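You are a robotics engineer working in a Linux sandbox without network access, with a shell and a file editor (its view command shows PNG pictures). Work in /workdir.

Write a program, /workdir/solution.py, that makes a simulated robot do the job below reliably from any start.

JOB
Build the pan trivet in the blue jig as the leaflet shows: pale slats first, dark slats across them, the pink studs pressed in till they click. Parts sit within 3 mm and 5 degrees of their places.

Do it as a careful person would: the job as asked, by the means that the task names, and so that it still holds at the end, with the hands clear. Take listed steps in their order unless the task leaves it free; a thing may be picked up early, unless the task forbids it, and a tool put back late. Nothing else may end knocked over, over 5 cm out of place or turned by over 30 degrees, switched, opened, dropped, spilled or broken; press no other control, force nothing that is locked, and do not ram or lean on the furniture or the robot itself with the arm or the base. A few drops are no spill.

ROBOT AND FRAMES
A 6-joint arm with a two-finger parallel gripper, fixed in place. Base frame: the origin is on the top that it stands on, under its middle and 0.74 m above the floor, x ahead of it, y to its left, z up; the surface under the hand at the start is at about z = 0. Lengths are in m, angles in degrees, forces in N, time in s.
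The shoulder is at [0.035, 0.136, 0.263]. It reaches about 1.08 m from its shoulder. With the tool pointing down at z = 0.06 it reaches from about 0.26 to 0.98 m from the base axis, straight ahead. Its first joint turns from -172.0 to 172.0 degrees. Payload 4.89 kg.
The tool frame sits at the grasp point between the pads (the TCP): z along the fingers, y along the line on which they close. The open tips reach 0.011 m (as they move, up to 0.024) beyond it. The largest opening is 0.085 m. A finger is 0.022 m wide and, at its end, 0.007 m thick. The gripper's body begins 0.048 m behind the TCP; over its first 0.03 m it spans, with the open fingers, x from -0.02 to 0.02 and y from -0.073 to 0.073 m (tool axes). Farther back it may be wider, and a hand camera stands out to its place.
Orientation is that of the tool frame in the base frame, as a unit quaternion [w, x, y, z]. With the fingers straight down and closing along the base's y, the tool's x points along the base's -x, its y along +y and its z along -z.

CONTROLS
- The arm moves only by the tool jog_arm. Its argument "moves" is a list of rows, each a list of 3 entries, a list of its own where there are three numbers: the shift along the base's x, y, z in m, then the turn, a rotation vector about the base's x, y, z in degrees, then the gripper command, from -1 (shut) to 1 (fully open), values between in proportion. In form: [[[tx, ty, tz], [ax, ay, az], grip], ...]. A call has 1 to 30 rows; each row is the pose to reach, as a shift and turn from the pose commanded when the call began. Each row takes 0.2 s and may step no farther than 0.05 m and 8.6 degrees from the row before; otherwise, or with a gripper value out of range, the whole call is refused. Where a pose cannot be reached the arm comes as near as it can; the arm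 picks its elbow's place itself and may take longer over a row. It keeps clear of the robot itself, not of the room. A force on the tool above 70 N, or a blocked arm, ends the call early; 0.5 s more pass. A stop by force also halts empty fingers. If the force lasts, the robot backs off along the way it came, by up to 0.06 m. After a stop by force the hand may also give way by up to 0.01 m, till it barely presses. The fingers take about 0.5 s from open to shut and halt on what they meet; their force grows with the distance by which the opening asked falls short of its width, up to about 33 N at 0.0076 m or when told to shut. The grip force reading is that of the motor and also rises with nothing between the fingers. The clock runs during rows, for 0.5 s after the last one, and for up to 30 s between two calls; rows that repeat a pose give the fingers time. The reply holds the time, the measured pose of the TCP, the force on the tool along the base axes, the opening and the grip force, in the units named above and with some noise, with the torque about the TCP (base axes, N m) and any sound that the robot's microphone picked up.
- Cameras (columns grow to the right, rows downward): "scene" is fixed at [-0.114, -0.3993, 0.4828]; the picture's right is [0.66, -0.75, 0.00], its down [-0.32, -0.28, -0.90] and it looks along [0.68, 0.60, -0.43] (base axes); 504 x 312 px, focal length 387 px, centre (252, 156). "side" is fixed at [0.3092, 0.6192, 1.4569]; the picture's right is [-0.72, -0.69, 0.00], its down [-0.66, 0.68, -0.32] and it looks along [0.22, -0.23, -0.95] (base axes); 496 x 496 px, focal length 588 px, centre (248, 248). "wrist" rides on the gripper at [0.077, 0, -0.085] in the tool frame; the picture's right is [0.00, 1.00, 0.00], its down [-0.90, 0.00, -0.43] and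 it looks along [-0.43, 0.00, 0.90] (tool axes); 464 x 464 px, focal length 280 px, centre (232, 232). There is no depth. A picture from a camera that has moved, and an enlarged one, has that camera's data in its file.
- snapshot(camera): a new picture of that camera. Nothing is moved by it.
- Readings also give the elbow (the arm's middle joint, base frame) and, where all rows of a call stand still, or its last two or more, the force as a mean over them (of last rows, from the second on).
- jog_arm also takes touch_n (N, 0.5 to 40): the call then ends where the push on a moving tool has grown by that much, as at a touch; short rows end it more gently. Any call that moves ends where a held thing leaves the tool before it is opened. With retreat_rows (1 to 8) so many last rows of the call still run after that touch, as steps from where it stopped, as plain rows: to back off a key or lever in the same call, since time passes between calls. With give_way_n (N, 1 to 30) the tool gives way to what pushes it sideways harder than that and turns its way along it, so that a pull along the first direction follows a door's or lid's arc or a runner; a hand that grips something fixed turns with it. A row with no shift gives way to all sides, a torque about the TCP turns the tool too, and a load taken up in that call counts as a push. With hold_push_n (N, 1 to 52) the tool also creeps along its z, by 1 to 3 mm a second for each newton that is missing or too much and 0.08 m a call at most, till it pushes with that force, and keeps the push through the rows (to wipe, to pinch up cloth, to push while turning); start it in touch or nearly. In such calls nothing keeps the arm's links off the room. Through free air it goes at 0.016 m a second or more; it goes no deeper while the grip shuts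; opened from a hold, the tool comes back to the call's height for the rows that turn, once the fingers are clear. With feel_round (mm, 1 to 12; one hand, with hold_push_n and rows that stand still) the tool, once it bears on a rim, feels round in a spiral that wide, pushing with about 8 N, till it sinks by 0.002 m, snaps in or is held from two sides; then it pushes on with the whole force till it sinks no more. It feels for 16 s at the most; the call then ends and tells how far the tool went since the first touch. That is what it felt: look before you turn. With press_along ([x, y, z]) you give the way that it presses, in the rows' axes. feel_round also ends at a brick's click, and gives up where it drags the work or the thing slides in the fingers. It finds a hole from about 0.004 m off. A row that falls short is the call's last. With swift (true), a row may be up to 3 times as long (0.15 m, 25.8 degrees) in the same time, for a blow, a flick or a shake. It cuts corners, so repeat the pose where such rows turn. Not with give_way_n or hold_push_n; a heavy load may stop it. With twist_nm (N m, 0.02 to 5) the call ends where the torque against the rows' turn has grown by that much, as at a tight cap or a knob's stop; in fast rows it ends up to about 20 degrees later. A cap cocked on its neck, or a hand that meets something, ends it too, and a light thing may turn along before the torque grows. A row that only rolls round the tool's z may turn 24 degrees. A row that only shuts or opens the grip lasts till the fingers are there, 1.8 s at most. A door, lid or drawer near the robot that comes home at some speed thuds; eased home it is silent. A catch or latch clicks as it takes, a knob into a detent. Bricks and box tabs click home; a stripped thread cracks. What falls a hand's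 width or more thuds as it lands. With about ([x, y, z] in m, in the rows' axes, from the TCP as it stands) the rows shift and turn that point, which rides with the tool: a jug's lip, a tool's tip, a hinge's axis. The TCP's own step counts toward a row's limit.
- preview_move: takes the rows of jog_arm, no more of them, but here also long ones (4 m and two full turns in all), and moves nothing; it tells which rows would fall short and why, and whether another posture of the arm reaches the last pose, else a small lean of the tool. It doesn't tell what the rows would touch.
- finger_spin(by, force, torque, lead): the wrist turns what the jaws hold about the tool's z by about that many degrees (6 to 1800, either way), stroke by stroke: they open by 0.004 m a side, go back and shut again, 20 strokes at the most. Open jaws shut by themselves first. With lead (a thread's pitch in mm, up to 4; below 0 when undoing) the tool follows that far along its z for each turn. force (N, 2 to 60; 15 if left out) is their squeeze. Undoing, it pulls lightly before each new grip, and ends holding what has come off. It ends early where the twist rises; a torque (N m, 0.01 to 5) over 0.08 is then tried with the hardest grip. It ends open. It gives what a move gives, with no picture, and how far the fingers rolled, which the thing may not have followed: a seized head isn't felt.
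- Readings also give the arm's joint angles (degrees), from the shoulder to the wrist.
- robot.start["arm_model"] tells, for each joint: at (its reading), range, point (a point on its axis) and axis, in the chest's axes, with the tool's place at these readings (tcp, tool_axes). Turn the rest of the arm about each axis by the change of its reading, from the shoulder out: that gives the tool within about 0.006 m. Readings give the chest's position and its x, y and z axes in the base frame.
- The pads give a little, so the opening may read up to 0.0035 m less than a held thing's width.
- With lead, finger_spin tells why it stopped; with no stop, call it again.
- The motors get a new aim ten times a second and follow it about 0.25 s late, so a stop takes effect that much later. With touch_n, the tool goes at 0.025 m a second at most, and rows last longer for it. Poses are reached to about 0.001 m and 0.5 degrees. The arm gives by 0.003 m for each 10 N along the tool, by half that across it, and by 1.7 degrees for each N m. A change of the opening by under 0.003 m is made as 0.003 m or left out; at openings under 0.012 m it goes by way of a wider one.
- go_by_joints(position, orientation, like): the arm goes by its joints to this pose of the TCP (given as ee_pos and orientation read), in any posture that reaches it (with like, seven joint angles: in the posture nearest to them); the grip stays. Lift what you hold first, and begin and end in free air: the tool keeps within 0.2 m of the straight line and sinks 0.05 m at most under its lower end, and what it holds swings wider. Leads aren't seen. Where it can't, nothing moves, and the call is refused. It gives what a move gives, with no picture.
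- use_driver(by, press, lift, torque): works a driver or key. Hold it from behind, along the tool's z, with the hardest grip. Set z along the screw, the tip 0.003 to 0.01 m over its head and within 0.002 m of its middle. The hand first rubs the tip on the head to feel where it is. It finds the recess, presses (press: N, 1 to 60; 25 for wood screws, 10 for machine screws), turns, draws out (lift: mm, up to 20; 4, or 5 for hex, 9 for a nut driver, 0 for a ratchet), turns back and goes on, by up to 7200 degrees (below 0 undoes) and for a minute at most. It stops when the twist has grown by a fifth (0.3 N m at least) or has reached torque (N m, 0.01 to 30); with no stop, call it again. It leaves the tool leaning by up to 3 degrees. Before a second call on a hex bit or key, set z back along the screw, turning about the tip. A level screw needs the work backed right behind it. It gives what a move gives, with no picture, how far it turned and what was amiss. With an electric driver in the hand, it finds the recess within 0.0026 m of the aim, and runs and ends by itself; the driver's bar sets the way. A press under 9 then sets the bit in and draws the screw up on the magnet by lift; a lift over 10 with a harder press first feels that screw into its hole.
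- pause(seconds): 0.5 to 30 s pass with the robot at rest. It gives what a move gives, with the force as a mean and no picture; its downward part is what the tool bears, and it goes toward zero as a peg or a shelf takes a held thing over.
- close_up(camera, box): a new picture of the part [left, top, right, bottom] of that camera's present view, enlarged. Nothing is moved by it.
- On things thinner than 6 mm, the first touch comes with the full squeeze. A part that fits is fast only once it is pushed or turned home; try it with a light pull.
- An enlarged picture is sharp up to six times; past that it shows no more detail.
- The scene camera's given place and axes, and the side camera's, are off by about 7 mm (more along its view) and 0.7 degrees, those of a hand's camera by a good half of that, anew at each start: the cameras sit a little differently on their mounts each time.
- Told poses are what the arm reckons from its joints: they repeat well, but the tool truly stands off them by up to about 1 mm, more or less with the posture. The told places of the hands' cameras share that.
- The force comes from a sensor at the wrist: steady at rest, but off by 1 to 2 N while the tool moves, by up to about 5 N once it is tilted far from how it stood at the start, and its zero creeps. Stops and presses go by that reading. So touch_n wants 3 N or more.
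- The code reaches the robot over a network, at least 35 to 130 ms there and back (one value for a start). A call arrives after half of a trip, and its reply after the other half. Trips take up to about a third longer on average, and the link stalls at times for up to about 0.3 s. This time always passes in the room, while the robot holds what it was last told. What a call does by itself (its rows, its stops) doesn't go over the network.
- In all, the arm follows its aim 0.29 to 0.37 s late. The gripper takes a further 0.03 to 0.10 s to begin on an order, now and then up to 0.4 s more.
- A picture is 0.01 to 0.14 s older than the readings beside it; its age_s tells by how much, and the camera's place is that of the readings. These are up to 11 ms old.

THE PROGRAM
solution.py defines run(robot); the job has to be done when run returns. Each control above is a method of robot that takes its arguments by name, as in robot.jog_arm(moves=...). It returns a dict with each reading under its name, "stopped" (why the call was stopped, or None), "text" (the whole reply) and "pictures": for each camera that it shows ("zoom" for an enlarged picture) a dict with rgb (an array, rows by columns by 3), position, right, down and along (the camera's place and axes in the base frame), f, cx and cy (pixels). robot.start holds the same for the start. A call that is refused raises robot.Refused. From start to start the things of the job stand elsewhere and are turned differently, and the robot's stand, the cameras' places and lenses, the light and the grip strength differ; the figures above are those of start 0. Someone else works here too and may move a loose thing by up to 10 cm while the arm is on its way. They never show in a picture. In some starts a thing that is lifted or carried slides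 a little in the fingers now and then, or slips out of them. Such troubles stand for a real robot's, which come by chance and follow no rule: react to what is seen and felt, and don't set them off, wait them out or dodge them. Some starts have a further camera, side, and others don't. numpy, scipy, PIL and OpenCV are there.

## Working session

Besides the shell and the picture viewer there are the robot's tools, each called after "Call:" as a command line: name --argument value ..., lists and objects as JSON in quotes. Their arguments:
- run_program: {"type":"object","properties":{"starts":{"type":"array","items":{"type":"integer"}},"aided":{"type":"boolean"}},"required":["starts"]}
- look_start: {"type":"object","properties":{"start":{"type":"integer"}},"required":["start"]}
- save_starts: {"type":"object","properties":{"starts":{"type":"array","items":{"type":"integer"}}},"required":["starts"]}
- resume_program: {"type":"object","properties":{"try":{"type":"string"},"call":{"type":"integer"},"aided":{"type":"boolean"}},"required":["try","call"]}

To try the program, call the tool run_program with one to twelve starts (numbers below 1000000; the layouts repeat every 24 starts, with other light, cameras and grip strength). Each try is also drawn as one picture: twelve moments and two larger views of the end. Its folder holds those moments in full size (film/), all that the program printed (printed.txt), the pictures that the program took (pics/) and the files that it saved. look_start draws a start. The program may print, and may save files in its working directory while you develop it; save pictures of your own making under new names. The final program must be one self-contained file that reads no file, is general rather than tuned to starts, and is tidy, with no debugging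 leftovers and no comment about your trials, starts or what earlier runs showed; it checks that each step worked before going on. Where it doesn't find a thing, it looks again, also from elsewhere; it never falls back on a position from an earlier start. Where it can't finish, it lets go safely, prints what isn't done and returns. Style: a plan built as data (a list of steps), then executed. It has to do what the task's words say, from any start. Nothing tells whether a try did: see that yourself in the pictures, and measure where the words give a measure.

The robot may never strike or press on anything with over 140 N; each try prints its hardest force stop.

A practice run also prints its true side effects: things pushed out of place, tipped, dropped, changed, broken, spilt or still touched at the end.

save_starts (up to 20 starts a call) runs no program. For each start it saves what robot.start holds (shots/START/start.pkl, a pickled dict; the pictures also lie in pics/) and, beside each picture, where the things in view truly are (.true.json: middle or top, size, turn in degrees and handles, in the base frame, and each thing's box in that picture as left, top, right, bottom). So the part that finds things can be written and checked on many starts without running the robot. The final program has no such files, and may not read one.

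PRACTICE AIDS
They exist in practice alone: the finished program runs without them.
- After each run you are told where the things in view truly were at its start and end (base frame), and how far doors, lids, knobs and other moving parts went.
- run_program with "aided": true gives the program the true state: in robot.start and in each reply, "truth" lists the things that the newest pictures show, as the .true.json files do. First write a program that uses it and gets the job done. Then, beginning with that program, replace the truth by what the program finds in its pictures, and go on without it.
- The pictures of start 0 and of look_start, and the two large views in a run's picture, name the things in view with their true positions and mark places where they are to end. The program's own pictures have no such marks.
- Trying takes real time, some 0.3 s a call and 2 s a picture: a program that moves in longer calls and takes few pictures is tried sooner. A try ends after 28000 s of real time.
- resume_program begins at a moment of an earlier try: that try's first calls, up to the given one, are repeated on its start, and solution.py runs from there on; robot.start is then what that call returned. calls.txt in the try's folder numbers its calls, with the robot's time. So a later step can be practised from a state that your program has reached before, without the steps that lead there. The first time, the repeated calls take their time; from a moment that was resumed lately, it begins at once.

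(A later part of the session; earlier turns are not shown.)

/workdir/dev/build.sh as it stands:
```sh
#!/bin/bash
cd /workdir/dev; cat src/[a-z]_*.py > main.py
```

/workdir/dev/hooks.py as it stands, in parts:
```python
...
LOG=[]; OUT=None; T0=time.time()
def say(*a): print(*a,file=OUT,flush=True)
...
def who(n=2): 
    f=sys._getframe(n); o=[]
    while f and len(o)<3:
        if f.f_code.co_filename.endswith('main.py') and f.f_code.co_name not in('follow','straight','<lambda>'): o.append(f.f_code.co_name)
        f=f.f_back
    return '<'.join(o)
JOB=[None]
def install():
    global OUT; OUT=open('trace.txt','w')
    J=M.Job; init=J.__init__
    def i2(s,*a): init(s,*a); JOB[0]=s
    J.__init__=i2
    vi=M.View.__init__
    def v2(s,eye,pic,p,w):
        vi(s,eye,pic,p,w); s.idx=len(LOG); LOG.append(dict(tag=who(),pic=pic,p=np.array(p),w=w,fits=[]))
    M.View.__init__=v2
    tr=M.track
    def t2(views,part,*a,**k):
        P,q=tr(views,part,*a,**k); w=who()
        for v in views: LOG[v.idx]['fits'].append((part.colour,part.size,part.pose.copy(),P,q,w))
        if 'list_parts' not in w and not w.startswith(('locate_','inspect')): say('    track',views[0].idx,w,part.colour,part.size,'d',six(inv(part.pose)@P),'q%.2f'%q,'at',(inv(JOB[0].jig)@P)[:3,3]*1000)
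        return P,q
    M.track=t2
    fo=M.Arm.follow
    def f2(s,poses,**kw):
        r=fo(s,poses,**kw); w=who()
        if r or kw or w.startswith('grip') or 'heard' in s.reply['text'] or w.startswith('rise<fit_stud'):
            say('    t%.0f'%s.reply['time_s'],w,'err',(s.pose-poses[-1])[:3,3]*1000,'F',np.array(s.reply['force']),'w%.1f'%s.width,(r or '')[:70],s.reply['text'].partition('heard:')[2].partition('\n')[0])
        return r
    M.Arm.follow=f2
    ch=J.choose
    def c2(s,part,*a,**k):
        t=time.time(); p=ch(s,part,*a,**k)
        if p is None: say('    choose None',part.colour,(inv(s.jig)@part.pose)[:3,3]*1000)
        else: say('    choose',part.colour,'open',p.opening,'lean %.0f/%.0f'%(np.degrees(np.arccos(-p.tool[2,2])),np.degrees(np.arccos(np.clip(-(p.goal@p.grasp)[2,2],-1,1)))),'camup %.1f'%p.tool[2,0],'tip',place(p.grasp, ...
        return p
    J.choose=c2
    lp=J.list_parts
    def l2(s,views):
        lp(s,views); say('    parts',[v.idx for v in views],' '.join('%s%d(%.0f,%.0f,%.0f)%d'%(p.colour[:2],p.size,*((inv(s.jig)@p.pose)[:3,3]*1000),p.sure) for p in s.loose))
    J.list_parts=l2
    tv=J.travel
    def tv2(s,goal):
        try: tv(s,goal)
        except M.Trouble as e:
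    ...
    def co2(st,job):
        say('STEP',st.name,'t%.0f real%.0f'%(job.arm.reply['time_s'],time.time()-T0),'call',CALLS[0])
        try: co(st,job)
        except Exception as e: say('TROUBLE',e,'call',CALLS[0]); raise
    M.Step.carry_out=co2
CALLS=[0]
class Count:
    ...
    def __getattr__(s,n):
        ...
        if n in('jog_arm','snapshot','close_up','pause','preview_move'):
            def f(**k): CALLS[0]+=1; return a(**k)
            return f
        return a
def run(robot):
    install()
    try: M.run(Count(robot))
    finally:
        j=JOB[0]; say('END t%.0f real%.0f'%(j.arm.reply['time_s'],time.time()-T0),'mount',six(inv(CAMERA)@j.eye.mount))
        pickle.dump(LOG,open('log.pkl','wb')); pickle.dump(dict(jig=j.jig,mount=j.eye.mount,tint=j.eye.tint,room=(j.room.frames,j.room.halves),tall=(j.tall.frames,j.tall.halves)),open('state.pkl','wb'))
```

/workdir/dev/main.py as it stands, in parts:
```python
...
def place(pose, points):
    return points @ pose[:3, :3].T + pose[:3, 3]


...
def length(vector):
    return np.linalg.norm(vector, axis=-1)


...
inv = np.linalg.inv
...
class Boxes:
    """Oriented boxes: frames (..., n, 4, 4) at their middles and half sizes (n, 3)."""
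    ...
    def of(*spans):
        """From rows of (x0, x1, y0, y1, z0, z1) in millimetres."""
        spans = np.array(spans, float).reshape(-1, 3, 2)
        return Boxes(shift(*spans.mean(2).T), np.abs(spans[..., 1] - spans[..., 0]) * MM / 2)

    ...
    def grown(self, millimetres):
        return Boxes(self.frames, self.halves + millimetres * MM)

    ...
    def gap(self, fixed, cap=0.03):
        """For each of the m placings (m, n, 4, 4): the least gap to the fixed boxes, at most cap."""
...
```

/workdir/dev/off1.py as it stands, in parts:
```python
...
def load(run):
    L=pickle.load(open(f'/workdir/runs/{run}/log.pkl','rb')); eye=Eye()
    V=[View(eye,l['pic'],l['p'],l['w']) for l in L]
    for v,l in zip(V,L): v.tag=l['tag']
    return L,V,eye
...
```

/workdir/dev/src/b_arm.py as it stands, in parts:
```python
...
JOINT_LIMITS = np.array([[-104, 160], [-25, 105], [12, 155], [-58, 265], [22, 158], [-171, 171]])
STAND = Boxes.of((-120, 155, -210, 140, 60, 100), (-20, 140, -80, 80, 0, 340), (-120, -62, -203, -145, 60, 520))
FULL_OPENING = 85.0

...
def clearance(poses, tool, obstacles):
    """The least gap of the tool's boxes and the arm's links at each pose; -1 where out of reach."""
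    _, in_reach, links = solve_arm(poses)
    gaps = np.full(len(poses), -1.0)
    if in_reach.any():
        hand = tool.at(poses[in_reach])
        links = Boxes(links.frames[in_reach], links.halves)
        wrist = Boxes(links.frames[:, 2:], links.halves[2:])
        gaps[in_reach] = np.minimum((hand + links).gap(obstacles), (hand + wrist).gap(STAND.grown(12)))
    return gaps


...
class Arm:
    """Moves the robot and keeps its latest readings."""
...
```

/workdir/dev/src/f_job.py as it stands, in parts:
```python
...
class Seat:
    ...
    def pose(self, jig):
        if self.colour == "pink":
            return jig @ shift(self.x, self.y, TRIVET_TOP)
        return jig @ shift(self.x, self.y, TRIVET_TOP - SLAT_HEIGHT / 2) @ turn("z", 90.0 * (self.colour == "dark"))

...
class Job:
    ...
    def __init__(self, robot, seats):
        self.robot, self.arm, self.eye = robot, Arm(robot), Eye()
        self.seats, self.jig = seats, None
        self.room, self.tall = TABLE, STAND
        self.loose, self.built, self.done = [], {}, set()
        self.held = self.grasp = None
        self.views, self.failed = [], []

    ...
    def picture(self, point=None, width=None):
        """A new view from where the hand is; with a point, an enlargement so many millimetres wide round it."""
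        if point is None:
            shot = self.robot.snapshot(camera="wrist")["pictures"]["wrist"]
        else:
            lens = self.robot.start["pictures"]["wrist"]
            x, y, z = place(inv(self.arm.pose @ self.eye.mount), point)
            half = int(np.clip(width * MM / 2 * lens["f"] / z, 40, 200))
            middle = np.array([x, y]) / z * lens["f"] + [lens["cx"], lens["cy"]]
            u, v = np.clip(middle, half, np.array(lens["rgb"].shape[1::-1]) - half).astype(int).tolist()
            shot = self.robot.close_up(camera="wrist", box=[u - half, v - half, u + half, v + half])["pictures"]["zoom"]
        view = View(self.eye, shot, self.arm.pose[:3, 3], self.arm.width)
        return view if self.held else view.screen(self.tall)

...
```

```bash
cd /workdir; python3 - <<'E'
import json,glob,pickle
L=pickle.load(open('runs/012_start22/log.pkl','rb'))
for t in L[0]['truth'][:40]:
    if 'stud' in t['name'] or 'dark' in t['name']: print(t)
E
python3 - <<'E'
def sub(path,old,new):
    s=open(path).read(); assert old in s,(path,old); open(path,'w').write(s.replace(old,new,1))
B='/workdir/dev/src/b_arm.py'; F='/workdir/dev/src/f_job.py'; H='/workdir/dev/hooks.py'
sub(B,'''STAND = Boxes.of((-120, 155, -210, 140, 60, 100), (-20, 140, -80, 80, 0, 340), (-120, -62, -203, -145, 60, 520))
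''','''POLE = Boxes.of((-120, -62, -203, -145, 60, 1000))
STAND = Boxes.of((-120, 155, -210, 140, 60, 100), (-20, 140, -80, 80, 0, 340)) + POLE
''')
sub(B,'''np.minimum((hand + links).gap(obstacles), (hand + wrist).gap(STAND.grown(12)))''','''np.minimum((hand + links).gap(obstacles + POLE), (hand + wrist).gap(STAND.grown(12)))''')
sub(F,'''        self.seats, self.jig = seats, None
''','''        self.lens, self.seats, self.jig = robot.start["pictures"]["wrist"], seats, None
''')
sub(F,'''            lens = self.robot.start["pictures"]["wrist"]
''','''            lens = self.lens
''')
sub(H,"LOG.append(dict(tag=who(),pic=pic,p=np.array(p),w=w,fits=[]))","LOG.append(dict(tag=who(),pic=pic,p=np.array(p),w=w,fits=[],truth=TRUTH[0]))")
sub(H,"CALLS=[0]","CALLS=[0]; TRUTH=[None]; STATES={}")
sub(H,"def f(**k): CALLS[0]+=1; return a(**k)","""def f(**k):
                CALLS[0]+=1; r=a(**k); TRUTH[0]=r.get('truth'); return r""")
sub(H,"        try: co(st,job)","""        d=dict(job.__dict__); d.pop('robot'); d['views']=[]; d['arm']={k:v for k,v in job.arm.__dict__.items() if k!='robot'}; d['lens']={k:(v if k!='rgb' else v*0) for k,v in d['lens'].items()}
        STATES[CALLS[0]]=pickle.dumps(d)
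        try: co(st,job)""")
sub(H,"def i2(s,*a): init(s,*a); JOB[0]=s","""def i2(s,*a):
        JOB[0]=s
        if not RESUME: return init(s,*a)
        run,call=RESUME; d=pickle.loads(pickle.load(open(f'/workdir/runs/{run}/states.pkl','rb'))[call]); CALLS[0]=call
        arm=M.Arm.__new__(M.Arm); arm.__dict__.update(d['arm'],robot=a[0]); s.__dict__.update(d,robot=a[0],arm=arm)""")
sub(H,"def install():","RESUME=None\ndef install():")
sub(H,"        pickle.dump(LOG,open","        pickle.dump(STATES,open('states.pkl','wb')); pickle.dump(LOG,open")
sub(H,"np.arccos(-p.tool[2,2])","np.arccos(np.clip(-p.tool[2,2],-1,1))")
sub(H,"    M.track=t2","""    M.track=t2
    lh=J.look_in_hand
    def lh2(s):
        lh(s)
        if TRUTH[0] and s.held.is_stud:
            P=s.arm.pose@inv(s.grasp); mid=place(P,np.array([0,0,.001])); T=[t for t in TRUTH[0] if 'stud' in t['name']]
            if T:
                t=min(T,key=lambda t:length(np.array(t['centre'])-mid)); R=s.jig[:3,:3]
                o='      TRUE-est stud (jig axes) %s tilt %s toolx %s'%((np.array(t['centre'])-mid)@R*1000,t.get('tilt'),s.arm.pose[:3,2]@R)
                D=[t for t in TRUTH[0] if 'long dark' in t['name']]
                for seat,p in s.built.items():
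                    if seat.kind==('dark',210) and abs(place(inv(s.jig),mid)[0]*1000-seat.x)<10 and D:
                        t=min(D,key=lambda t:length(np.array(t['centre'])-p.pose[:3,3])); o+=' slat %s'%((np.array(t['centre'])-p.pose[:3,3])@R*1000)
                say(o)
    J.look_in_hand=lh2""")
E
dev/build.sh
```

```text
{'name': 'short dark slat', 'centre': [0.647, -0.244, 0.023], 'size': [0.13, 0.016, 0.022], 'yaw': 45.0, 'tilt': 0, 'foot_top_z': [0.012, 0.034]}
{'name': 'long dark slat', 'centre': [0.591, -0.187, 0.023], 'size': [0.21, 0.016, 0.022], 'yaw': 45.0, 'tilt': 0, 'foot_top_z': [0.012, 0.034]}
{'name': 'long dark slat', 'centre': [0.619, -0.216, 0.023], 'size': [0.21, 0.016, 0.022], 'yaw': 45.0, 'tilt': 0, 'foot_top_z': [0.012, 0.034]}
{'name': 'short dark slat', 'centre': [0.534, -0.131, 0.023], 'size': [0.13, 0.016, 0.022], 'yaw': 45.0, 'tilt': 0, 'foot_top_z': [0.012, 0.034]}
{'name': 'long dark slat', 'centre': [0.563, -0.159, 0.023], 'size': [0.21, 0.016, 0.022], 'yaw': 45.0, 'tilt': 0, 'foot_top_z': [0.012, 0.034]}
{'name': 'silicone stud', 'centre': [0.164, 0.099, 0.008], 'size': [0.015, 0.015, 0.018], 'yaw': 91.0, 'tilt': 90, 'foot_top_z': [0.0, 0.015]}
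{'name': 'silicone stud', 'centre': [0.505, 0.035, 0.008], 'size': [0.015, 0.015, 0.018], 'yaw': 15.0, 'tilt': 90, 'foot_top_z': [0.0, 0.015]}
{'name': 'silicone stud', 'centre': [0.53, -0.349, 0.008], 'size': [0.015, 0.015, 0.018], 'yaw': 177.0, 'tilt': 90, 'foot_top_z': [0.0, 0.015]}
{'name': 'silicone stud', 'centre': [0.637, -0.024, 0.008], 'size': [0.015, 0.015, 0.018], 'yaw': 174.0, 'tilt': 90, 'foot_top_z': [0.0, 0.015]}
{'name': 'silicone stud', 'centre': [0.704, -0.442, 0.013], 'size': [0.015, 0.015, 0.018], 'yaw': -45.0, 'tilt': 0, 'foot_top_z': [0.004, 0.022]}
{'name': 'silicone stud', 'centre': [0.92, -0.457, 0.008], 'size': [0.015, 0.015, 0.018], 'yaw': -40.0, 'tilt': 90, 'foot_top_z': [0.0, 0.015]}
```

```bash
cd /workdir && wc -l dev/src/*.py dev/hooks.py && cat dev/build.sh && cat solution.py
```

```text
  148 dev/src/a_geom.py
  182 dev/src/b_arm.py
  105 dev/src/c_parts.py
  427 dev/src/d_vision.py
   90 dev/src/e_grasp.py
  545 dev/src/f_job.py
   62 dev/src/g_plan.py
  107 dev/hooks.py
 1666 total
#!/bin/bash
cd /workdir/dev; cat src/[a-z]_*.py > main.py
import sys; sys.path.insert(0,'/workdir/dev')
from hooks import run
```

```bash
cd /workdir && cat dev/src/a_geom.py dev/src/b_arm.py dev/src/c_parts.py
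```

```text
"""Builds the pan trivet in its jig: pale slats, dark slats across them, then the studs.

The job is a list of steps (PLAN). Everything is found with the wrist camera, whose mounting
error is first measured on the jig. Poses are 4 x 4 matrices in the base frame, in metres;
the sizes of the parts and of the hand are written in millimetres.
"""
import itertools
from collections import Counter
from dataclasses import dataclass, field, replace
from typing import Callable

import cv2
import numpy as np
from scipy.optimize import least_squares
from scipy.sparse.csgraph import dijkstra
from scipy.spatial.transform import Rotation

MM = 0.001
UP = np.array([0.0, 0.0, 1.0])
DOWN = np.diag([-1.0, 1.0, -1.0, 1.0])


class Trouble(Exception):
    """A step did not work; the message says what was seen or felt."""


# ---------------------------------------------------------------- geometry

def shift(x=0.0, y=0.0, z=0.0):
    """Translation(s) by so many millimetres."""
    offset = np.stack(np.broadcast_arrays(x, y, z), -1) * MM
    return frame(np.eye(3), offset)


def turn(axis, degrees):
    """Rotation(s) about the axis 'x', 'y' or 'z'."""
    return frame(rotation(np.radians(degrees)[..., None] * np.eye(3)["xyz".index(axis)]), np.zeros(3))


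def rotation(vector):
    vector = np.asarray(vector, float)
    return Rotation.from_rotvec(vector.reshape(-1, 3)).as_matrix().reshape(vector.shape + (3,))


def rotation_vector(matrix):
    return Rotation.from_matrix(matrix.reshape(-1, 3, 3)).as_rotvec().reshape(matrix.shape[:-1])


def frame(axes, origin):
    pose = np.zeros(np.broadcast_shapes(np.shape(axes)[:-2], np.shape(origin)[:-1]) + (4, 4))
    pose[..., :3, :3], pose[..., :3, 3], pose[..., 3, 3] = axes, origin, 1.0
    return pose


def nudge(six):
    """A small motion given as three shifts (mm) and a rotation vector (degrees)."""
    return frame(rotation(np.radians(six[3:])), np.asarray(six[:3]) * MM)


def moved(pose, offset):
    return frame(pose[..., :3, :3], pose[..., :3, 3] + offset)


def place(pose, points):
    return points @ pose[:3, :3].T + pose[:3, 3]


def heading(pose):
    return np.degrees(np.arctan2(pose[..., 1, 0], pose[..., 0, 0]))


def length(vector):
    return np.linalg.norm(vector, axis=-1)


def unit(vector):
    return vector / (length(vector)[..., None] + 1e-12)


def dot(a, b):
    return (a * b).sum(-1)


def wrap(degrees):
    return (degrees + 180.0) % 360.0 - 180.0


def distance(a, b):
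    return length(a[..., :3, 3] - b[..., :3, 3])


def angle(a, b):
    return np.degrees(np.arccos(np.clip(((a[..., :3, :3] * b[..., :3, :3]).sum((-1, -2)) - 1) / 2, -1, 1)))


def grid(*axes):
    """Every combination of the values, as one flat array for each argument."""
    return [a.ravel().astype(float) for a in np.meshgrid(*axes, indexing="ij")]


inv = np.linalg.inv


@dataclass
class Boxes:
    """Oriented boxes: frames (..., n, 4, 4) at their middles and half sizes (n, 3)."""
    frames: np.ndarray
    halves: np.ndarray

    @staticmethod
    def of(*spans):
        """From rows of (x0, x1, y0, y1, z0, z1) in millimetres."""
        spans = np.array(spans, float).reshape(-1, 3, 2)
        return Boxes(shift(*spans.mean(2).T), np.abs(spans[..., 1] - spans[..., 0]) * MM / 2)

    def at(self, pose):
        return Boxes(pose[..., None, :, :] @ self.frames, self.halves)

    def grown(self, millimetres):
        return Boxes(self.frames, self.halves + millimetres * MM)

    def __add__(self, other):
        return Boxes(np.concatenate([self.frames, other.frames], -3), np.concatenate([self.halves, other.halves]))

    def corners(self):
        signs = np.array(list(itertools.product((-1, 1), repeat=3)))
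        return np.array([place(f, signs * h) for f, h in zip(self.frames, self.halves)])

    def extents(self):
        return (np.abs(self.frames[..., :3, :3]) @ self.halves[..., None])[..., 0]

    def gap(self, fixed, cap=0.03):
        """For each of the m placings (m, n, 4, 4): the least gap to the fixed boxes, at most cap."""
        apart = np.abs(self.frames[:, :, None, :3, 3] - fixed.frames[:, :3, 3])
        m, i, j = np.nonzero((apart - self.extents()[:, :, None] - fixed.extents()).max(-1) < cap)
        one, two, a, b = self.frames[m, i], fixed.frames[j], self.halves[i], fixed.halves[j]
        r = one[:, :3, :3].swapaxes(1, 2) @ two[:, :3, :3]
        t = np.einsum("nji,nj->ni", one[:, :3, :3], two[:, :3, 3] - one[:, :3, 3])
        q, u, v = np.abs(r), [1, 2, 0], [2, 0, 1]
        own = np.abs(t) - a - np.einsum("nij,nj->ni", q, b)
        other = np.abs(np.einsum("ni,nij->nj", t, r)) - b - np.einsum("ni,nij->nj", a, q)
        crossed = (np.abs(t[:, v, None] * r[:, u] - t[:, u, None] * r[:, v])
                   - a[:, u, None] * q[:, v] - a[:, v, None] * q[:, u]
                   - b[:, None, u] * q[:, :, v] - b[:, None, v] * q[:, :, u])
        crossed = np.where(q < 0.999, crossed / np.sqrt(np.maximum(1 - r * r, 1e-6)), -1.0)
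        gaps = np.full(len(self.frames), cap)
        np.minimum.at(gaps, m, np.hstack([own, other, crossed.reshape(-1, 9)]).max(1))
        return gaps


# ---------------------------------------------------------------- the arm

SHOULDER = np.array([0.06, 0.0, 0.263])
UPPER_ARM, FOREARM, SIDE_STEP, WRIST_STEP, TOOL_LENGTH = 0.425, 0.392, 0.134, 0.1, 0.2421
JOINT_LIMITS = np.array([[-104, 160], [-25, 105], [12, 155], [-58, 265], [22, 158], [-171, 171]])
POLE = Boxes.of((-120, -62, -203, -145, 60, 1000))
STAND = Boxes.of((-120, 155, -210, 140, 60, 100), (-20, 140, -80, 80, 0, 340)) + POLE
FULL_OPENING = 85.0


def fingertip(opening):
    """How far the fingers reach beyond the TCP at this opening (mm)."""
    return np.interp(opening, [0, 20, 40, 60, 85], [23.7, 23.7, 22.5, 19.5, 11.0])


def hand_boxes(opening):
    """The hand in the tool frame, the two pads first; the parts far from the fingertips are padded."""
    half, tip, wide = opening / 2, fingertip(opening), 62 + opening / 7
    finger = ((11, half, half + 7, -14, tip), (8, half, half + 14, -14, tip - 7),
              (20, min(half, 15), half + 14, -50, -15), (14, half, half + 32, -45, -16))
    return Boxes.of(*[(-x, x, s * y0, s * y1, z0, z1) for x, y0, y1, z0, z1 in finger for s in (-1, 1)],
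                    (-20, 20, -half - 14, half + 14, -95, -46), (-15, 15, -wide, wide, -105, -42),
                    (-41, 41, -41, 41, -150, -80), (-57, -32, -19, 19, -125, -77), (32, 102, -18, 18, -120, -77))


def solve_arm(poses):
    """Joint angles (n, 6), whether each pose is in reach, and boxes round the arm's links."""
    tool = poses[:, :3, 2]
    wrist = poses[:, :3, 3] - TOOL_LENGTH * tool - SHOULDER
    radius = length(wrist[:, :2])
    q1 = np.arctan2(wrist[:, 1], wrist[:, 0]) - np.arcsin(np.minimum(SIDE_STEP / radius, 1))
    out = np.stack([np.cos(q1), np.sin(q1), 0 * q1], 1)
    side = np.cross(UP, out)
    q5 = np.arccos(np.clip(dot(tool, side), -1, 1))
    step = unit(np.cross(tool, side))
    a, b = dot(wrist - WRIST_STEP * step, out), (wrist - WRIST_STEP * step)[:, 2]
    bend = (a * a + b * b - UPPER_ARM ** 2 - FOREARM ** 2) / (2 * UPPER_ARM * FOREARM)
    q3 = np.arccos(np.clip(bend, -1, 1))
    q2 = np.arctan2(a, b) - np.arctan2(FOREARM * np.sin(q3), UPPER_ARM + FOREARM * np.cos(q3))
    q4 = q2 + q3 + np.pi / 2 - np.arctan2(dot(step, out), step[:, 2])
    q6 = np.arctan2(-dot(poses[:, :3, 0], np.cross(tool, step)), -dot(poses[:, :3, 0], step))
    joints = np.degrees(np.stack([q1, q2, q3, q4, q5, q6], 1))
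    in_reach = ((joints > JOINT_LIMITS[:, 0]) & (joints < JOINT_LIMITS[:, 1])).all(1) & (radius > SIDE_STEP + 0.03)
    upper = np.sin(q2)[:, None] * out + np.cos(q2)[:, None] * UP
    elbow = SHOULDER + UPPER_ARM * upper
    end = SHOULDER + a[:, None] * out + b[:, None] * UP
    links = [(elbow - 0.2 * upper + SIDE_STEP * side, upper, side, (0.29, 0.08, 0.075)),
             ((elbow + end) / 2, unit(end - elbow), side, (0.25, 0.06, 0.06)),
             (end + 0.06 * side, side, step, (0.125, 0.065, 0.055)),
             (SHOULDER + wrist + 0.025 * tool, tool, step, (0.09, 0.06, 0.05))]
    frames = [frame(np.stack([x, y, np.cross(x, y)], -1), middle) for middle, x, y, _ in links]
    return joints, in_reach, Boxes(np.stack(frames, 1), np.array([link[3] for link in links]))


def clearance(poses, tool, obstacles):
    """The least gap of the tool's boxes and the arm's links at each pose; -1 where out of reach."""
    _, in_reach, links = solve_arm(poses)
    gaps = np.full(len(poses), -1.0)
    if in_reach.any():
        hand = tool.at(poses[in_reach])
        links = Boxes(links.frames[in_reach], links.halves)
        wrist = Boxes(links.frames[:, 2:], links.halves[2:])
        gaps[in_reach] = np.minimum((hand + links).gap(obstacles + POLE), (hand + wrist).gap(STAND.grown(12)))
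    return gaps


def lean_and_spin(pose):
    """Splits an orientation into a lean away from straight down and a spin about the vertical."""
    axis = np.cross(-UP, pose[:3, 2])
    lean = unit(axis) * np.arctan2(length(axis), -pose[2, 2])
    return lean, heading(rotation(-lean) @ pose[:3, :3] @ DOWN[:3, :3])


def line(start, goal, step=0.04, swing=7.5):
    """Poses along the straight way to the goal, spinning the way that the last joint allows."""
    (lean0, spin0), (lean1, spin1) = lean_and_spin(start), lean_and_spin(goal)
    change = np.diff(solve_arm(np.array([start, goal]))[0], axis=0)[0]
    spin = change[0] - change[5] + wrap(spin1 - spin0 - change[0] + change[5])
    turning = abs(spin) + np.degrees(length(lean1 - lean0))
    count = int(np.ceil(max(distance(start, goal) / step, turning / swing, 1)))
    t = np.arange(1, count + 1)[:, None] / count
    axes = rotation(lean0 + t * (lean1 - lean0)) @ (turn("z", spin0 + t[:, 0] * spin) @ DOWN)[:, :3, :3]
    return frame(axes, start[:3, 3] + t * (goal[:3, 3] - start[:3, 3]))


def route(start, goal, tool, obstacles, seed=0):
    """Waypoints of a short free way between two poses, or None."""
    ends = np.array([start, goal])
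    room = clearance(ends, tool, obstacles)
    random = np.random.default_rng(seed)
    count = 150
    between = start[:3, 3] + random.uniform(0, 1, (count, 1)) * (goal[:3, 3] - start[:3, 3])
    between += random.uniform([-0.2, -0.2, 0.0], [0.2, 0.2, 0.25], (count, 3)) * random.uniform(0.2, 1, (count, 1))
    halfway = line(start, goal, swing=3)
    upright = turn("z", np.array([lean_and_spin(p)[1] for p in halfway])) @ DOWN
    turned = np.concatenate([halfway, upright])
    vias = np.concatenate([moved(ends, h * UP) for h in (0.03, 0.07, 0.14, 0.25)]
                          + [frame(turned[random.integers(len(turned), size=count), :3, :3], between)])
    nodes = np.concatenate([ends, vias[clearance(vias, tool, obstacles) > 0.02][:45]])
    joints = solve_arm(nodes)[0]
    cost = distance(nodes[:, None], nodes) + 0.001 * np.abs(joints[:, None] - joints).max(-1) + 0.02

    def is_free(i, j):
        poses = line(nodes[i], nodes[j], 0.012, 4)
        needed = np.full(len(poses), 0.015)
        for end, gap in zip(ends, room):
            needed = np.minimum(needed, min(gap - MM, 0.008) + 0.1 * distance(poses, end) if gap > -1 else
                                np.where(distance(poses, end) < 0.03, -2, 1))
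        steps = np.diff(solve_arm(np.concatenate([nodes[[i]], poses]))[0], axis=0)
        return np.abs(steps).max() < 14 and (clearance(poses, tool, obstacles) > needed).all()

    free = set()
    for _ in range(250):
        total, before = dijkstra(cost, indices=0, return_predecessors=True)
        if not np.isfinite(total[1]):
            break
        way = [1]
        while way[0] != 0:
            way.insert(0, before[way[0]])
        for leg in zip(way, way[1:]):
            if leg not in free and not is_free(*leg):
                cost[leg] = np.inf
                break
            free.add(leg)
        else:
            return nodes[way[1:]]
    return None


class Arm:
    """Moves the robot and keeps its latest readings."""

    def __init__(self, robot):
        self.robot = robot
        self.opening = FULL_OPENING
        self.clicks = 0
        self.note(robot.start)
        self.aim = self.pose[:3, :3]

    def note(self, reply):
        self.reply = reply
        w, x, y, z = reply["orientation"]
        self.pose = frame(Rotation.from_quat([x, y, z, w]).as_matrix(), np.array(reply["ee_pos"]))
        self.width = reply["gripper_width"] / MM
        heard = reply["text"].partition("heard:")[2].partition("\n")[0]
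        self.clicks += "snap" in heard or "click" in heard

    def rows(self, poses):
        """The rows for these poses. The arm aims on a millimetre grid, so it shifts by whole ones."""
        shifts = np.round(poses[:, :3, 3] - self.pose[:3, 3], 3)
        turns = np.degrees(rotation_vector(poses[:, :3, :3] @ self.aim.T))
        grip = float(np.clip(2 * self.opening / FULL_OPENING - 1, -1, 1))
        return [[s.tolist(), t.tolist(), grip] for s, t in zip(shifts, turns)]

    def follow(self, poses, **options):
        """Runs through the poses; returns why the arm stopped early, or None."""
        swept = np.cumsum(angle(np.concatenate([self.pose[None], poses[:-1]]), poses))
        count = min(29, np.searchsorted(swept, 170))
        rows = self.rows(poses[:count])
        self.note(self.robot.jog_arm(moves=rows + rows[-1:], **options))
        self.aim = poses[len(rows) - 1, :3, :3]
        if angle(self.aim, self.pose) > 0.8:
            self.aim = self.pose[:3, :3]
        if self.reply["stopped"] or count >= len(poses):
            return self.reply["stopped"]
        return self.follow(poses[count:], **options)

    def straight(self, goal, step=0.04, **options):
        return self.follow(line(self.pose, goal, step), **options)

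    def aimed(self):
        """The tool's pose with the orientation that it was last told."""
        return frame(self.aim, self.pose[:3, 3])

    def grip(self, opening):
        self.opening = opening
        self.follow(self.aimed()[None])

    def rise(self, millimetres, step=0.02):
        return self.straight(moved(self.aimed(), millimetres * MM * UP), step)


# ---------------------------------------------------------------- the parts (millimetres)

PLATE, RACK = (240, 210, 12), (148, 25, 12)
PLATE_ROUNDING, LUG_TOP = 1.75, 18
LONG, SHORT, SLAT_WIDTH, SLAT_HEIGHT = 210, 130, 16, 22
PITCH, NOTCH = 40, 16.5
TRIVET_TOP = PLATE[2] + SLAT_HEIGHT
SLAT_LEVELS = (11, 22, 33, 44)
HEAD_RADIUS, HEAD_HEIGHT, PIN_RADIUS, PIN_LENGTH = 7.5, 10, 3.5, 8
SHEET_WIDTH, SHEET_HEIGHT, SHEET_LEAN = 420, 297, 27


@dataclass(eq=False)
class Part:
    """A slat's frame is at its middle, x along it, z up as it lies in the trivet. A stud's is under
    the middle of its head, z from the pin to the head. `sure` tells that it is known how the part lies."""
    colour: str
    size: int
    pose: np.ndarray
    sure: bool = False

    @property
    def is_stud(self):
        return self.colour == "pink"

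    @property
    def kind(self):
        return self.colour, self.size

    def at(self, pose):
        return replace(self, pose=pose)

    def body(self):
        if self.is_stud:
            r, p = HEAD_RADIUS, PIN_RADIUS
            return Boxes.of((-r, r, -r, r, 0, HEAD_HEIGHT), (-p, p, -p, p, -PIN_LENGTH, 0))
        return block((self.size, SLAT_WIDTH, SLAT_HEIGHT), -SLAT_HEIGHT / 2)

    def boxes(self):
        return self.body().at(self.pose)


def boxes_of(parts):
    return sum((part.boxes() for part in parts), Boxes.of())


def block(size, bottom=0):
    x, y, z = size
    return Boxes.of((-x / 2, x / 2, -y / 2, y / 2, bottom, bottom + z))


def jig_boxes():
    """The plate, and over it the room that its lugs take."""
    return block(PLATE) + Boxes.of((-116, 116, -98, 98, 0, LUG_TOP))


def notches(size):
    count = (size - SLAT_WIDTH) // 2 // PITCH
    return PITCH * np.arange(-count, count + 1)


def slat_solid(part):
    """A slat as its unbroken half and its teeth."""
    x, y, z = part.size / 2, SLAT_WIDTH / 2, SLAT_HEIGHT / 2 * (1 if part.colour == "pale" else -1)
    cuts = np.r_[-x, (notches(part.size)[:, None] + np.array([-1, 1]) * (NOTCH / 2 + 0.7)).ravel(), x]
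    return Boxes.of((-x, x, -y, y, -z, 0), *[(a, b, -y, y, 0, z) for a, b in cuts.reshape(-1, 2)])


def slat_edges(part):
    """Points on a slat's edges: (points, the edges' directions, the normals of the two faces)."""
    x, y, z = part.size / 2, SLAT_WIDTH / 2, SLAT_HEIGHT / 2
    teeth = [(n + dx * (NOTCH / 2 + bevel), height) for n in notches(part.size)
             for dx, bevel, height in ((-1, 0.7, z), (-1, 0, 0), (1, 0, 0), (1, 0.7, z))]
    outline = np.array([(x, -z), (-x, -z), (-x, z), *teeth, (x, z)])
    if part.colour == "dark":
        outline = -outline
    corners = np.insert(outline, 1, 0, axis=1)
    runs = np.roll(corners, -1, 0) - corners
    across = np.array([0.0, 1.0, 0.0])
    normals = unit(np.cross(runs, across))
    rows = []
    for corner, run, normal, before in zip(corners, runs, normals, np.roll(normals, 1, 0)):
        rows += [(corner + across * t, across, normal, before) for t in np.linspace(2 - y, y - 2, 7)]
        for t, side in itertools.product(np.arange(2, length(run) - 1.5, 3), (-1, 1)):
            rows.append((corner + unit(run) * t + side * y * across, unit(run), normal, side * across))
    points, directions, one, other = np.array(rows).swapaxes(0, 1)
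    return points * MM, directions, one, other


def stud_outlines():
    """Points on the rims of the stud's head and of its pin; each of the two is convex."""
    a = np.linspace(0, 2 * np.pi, 48, endpoint=False)
    rims = (((HEAD_RADIUS, 0), (HEAD_RADIUS, HEAD_HEIGHT - 1.2), (HEAD_RADIUS - 1.2, HEAD_HEIGHT)),
            ((PIN_RADIUS, 0), (PIN_RADIUS, 1 - PIN_LENGTH), (PIN_RADIUS - 1, -PIN_LENGTH)))
    return np.array([np.concatenate([np.c_[r * np.cos(a), r * np.sin(a), 0 * a + z] for r, z in body])
                     for body in rims]) * MM


def leaflet_boxes(foot):
    """The leaning sheet and the stand behind it, from the frame at the middle of its lower edge."""
    half = SHEET_WIDTH / 2
    sheet = Boxes.of((-half, half, 0, 70, 0, SHEET_HEIGHT)).at(turn("x", -SHEET_LEAN))
    return (sheet + Boxes.of((-half, half, 70, 135, 0, 135), (-half, half, 135, 200, 0, 265))).at(foot)
```

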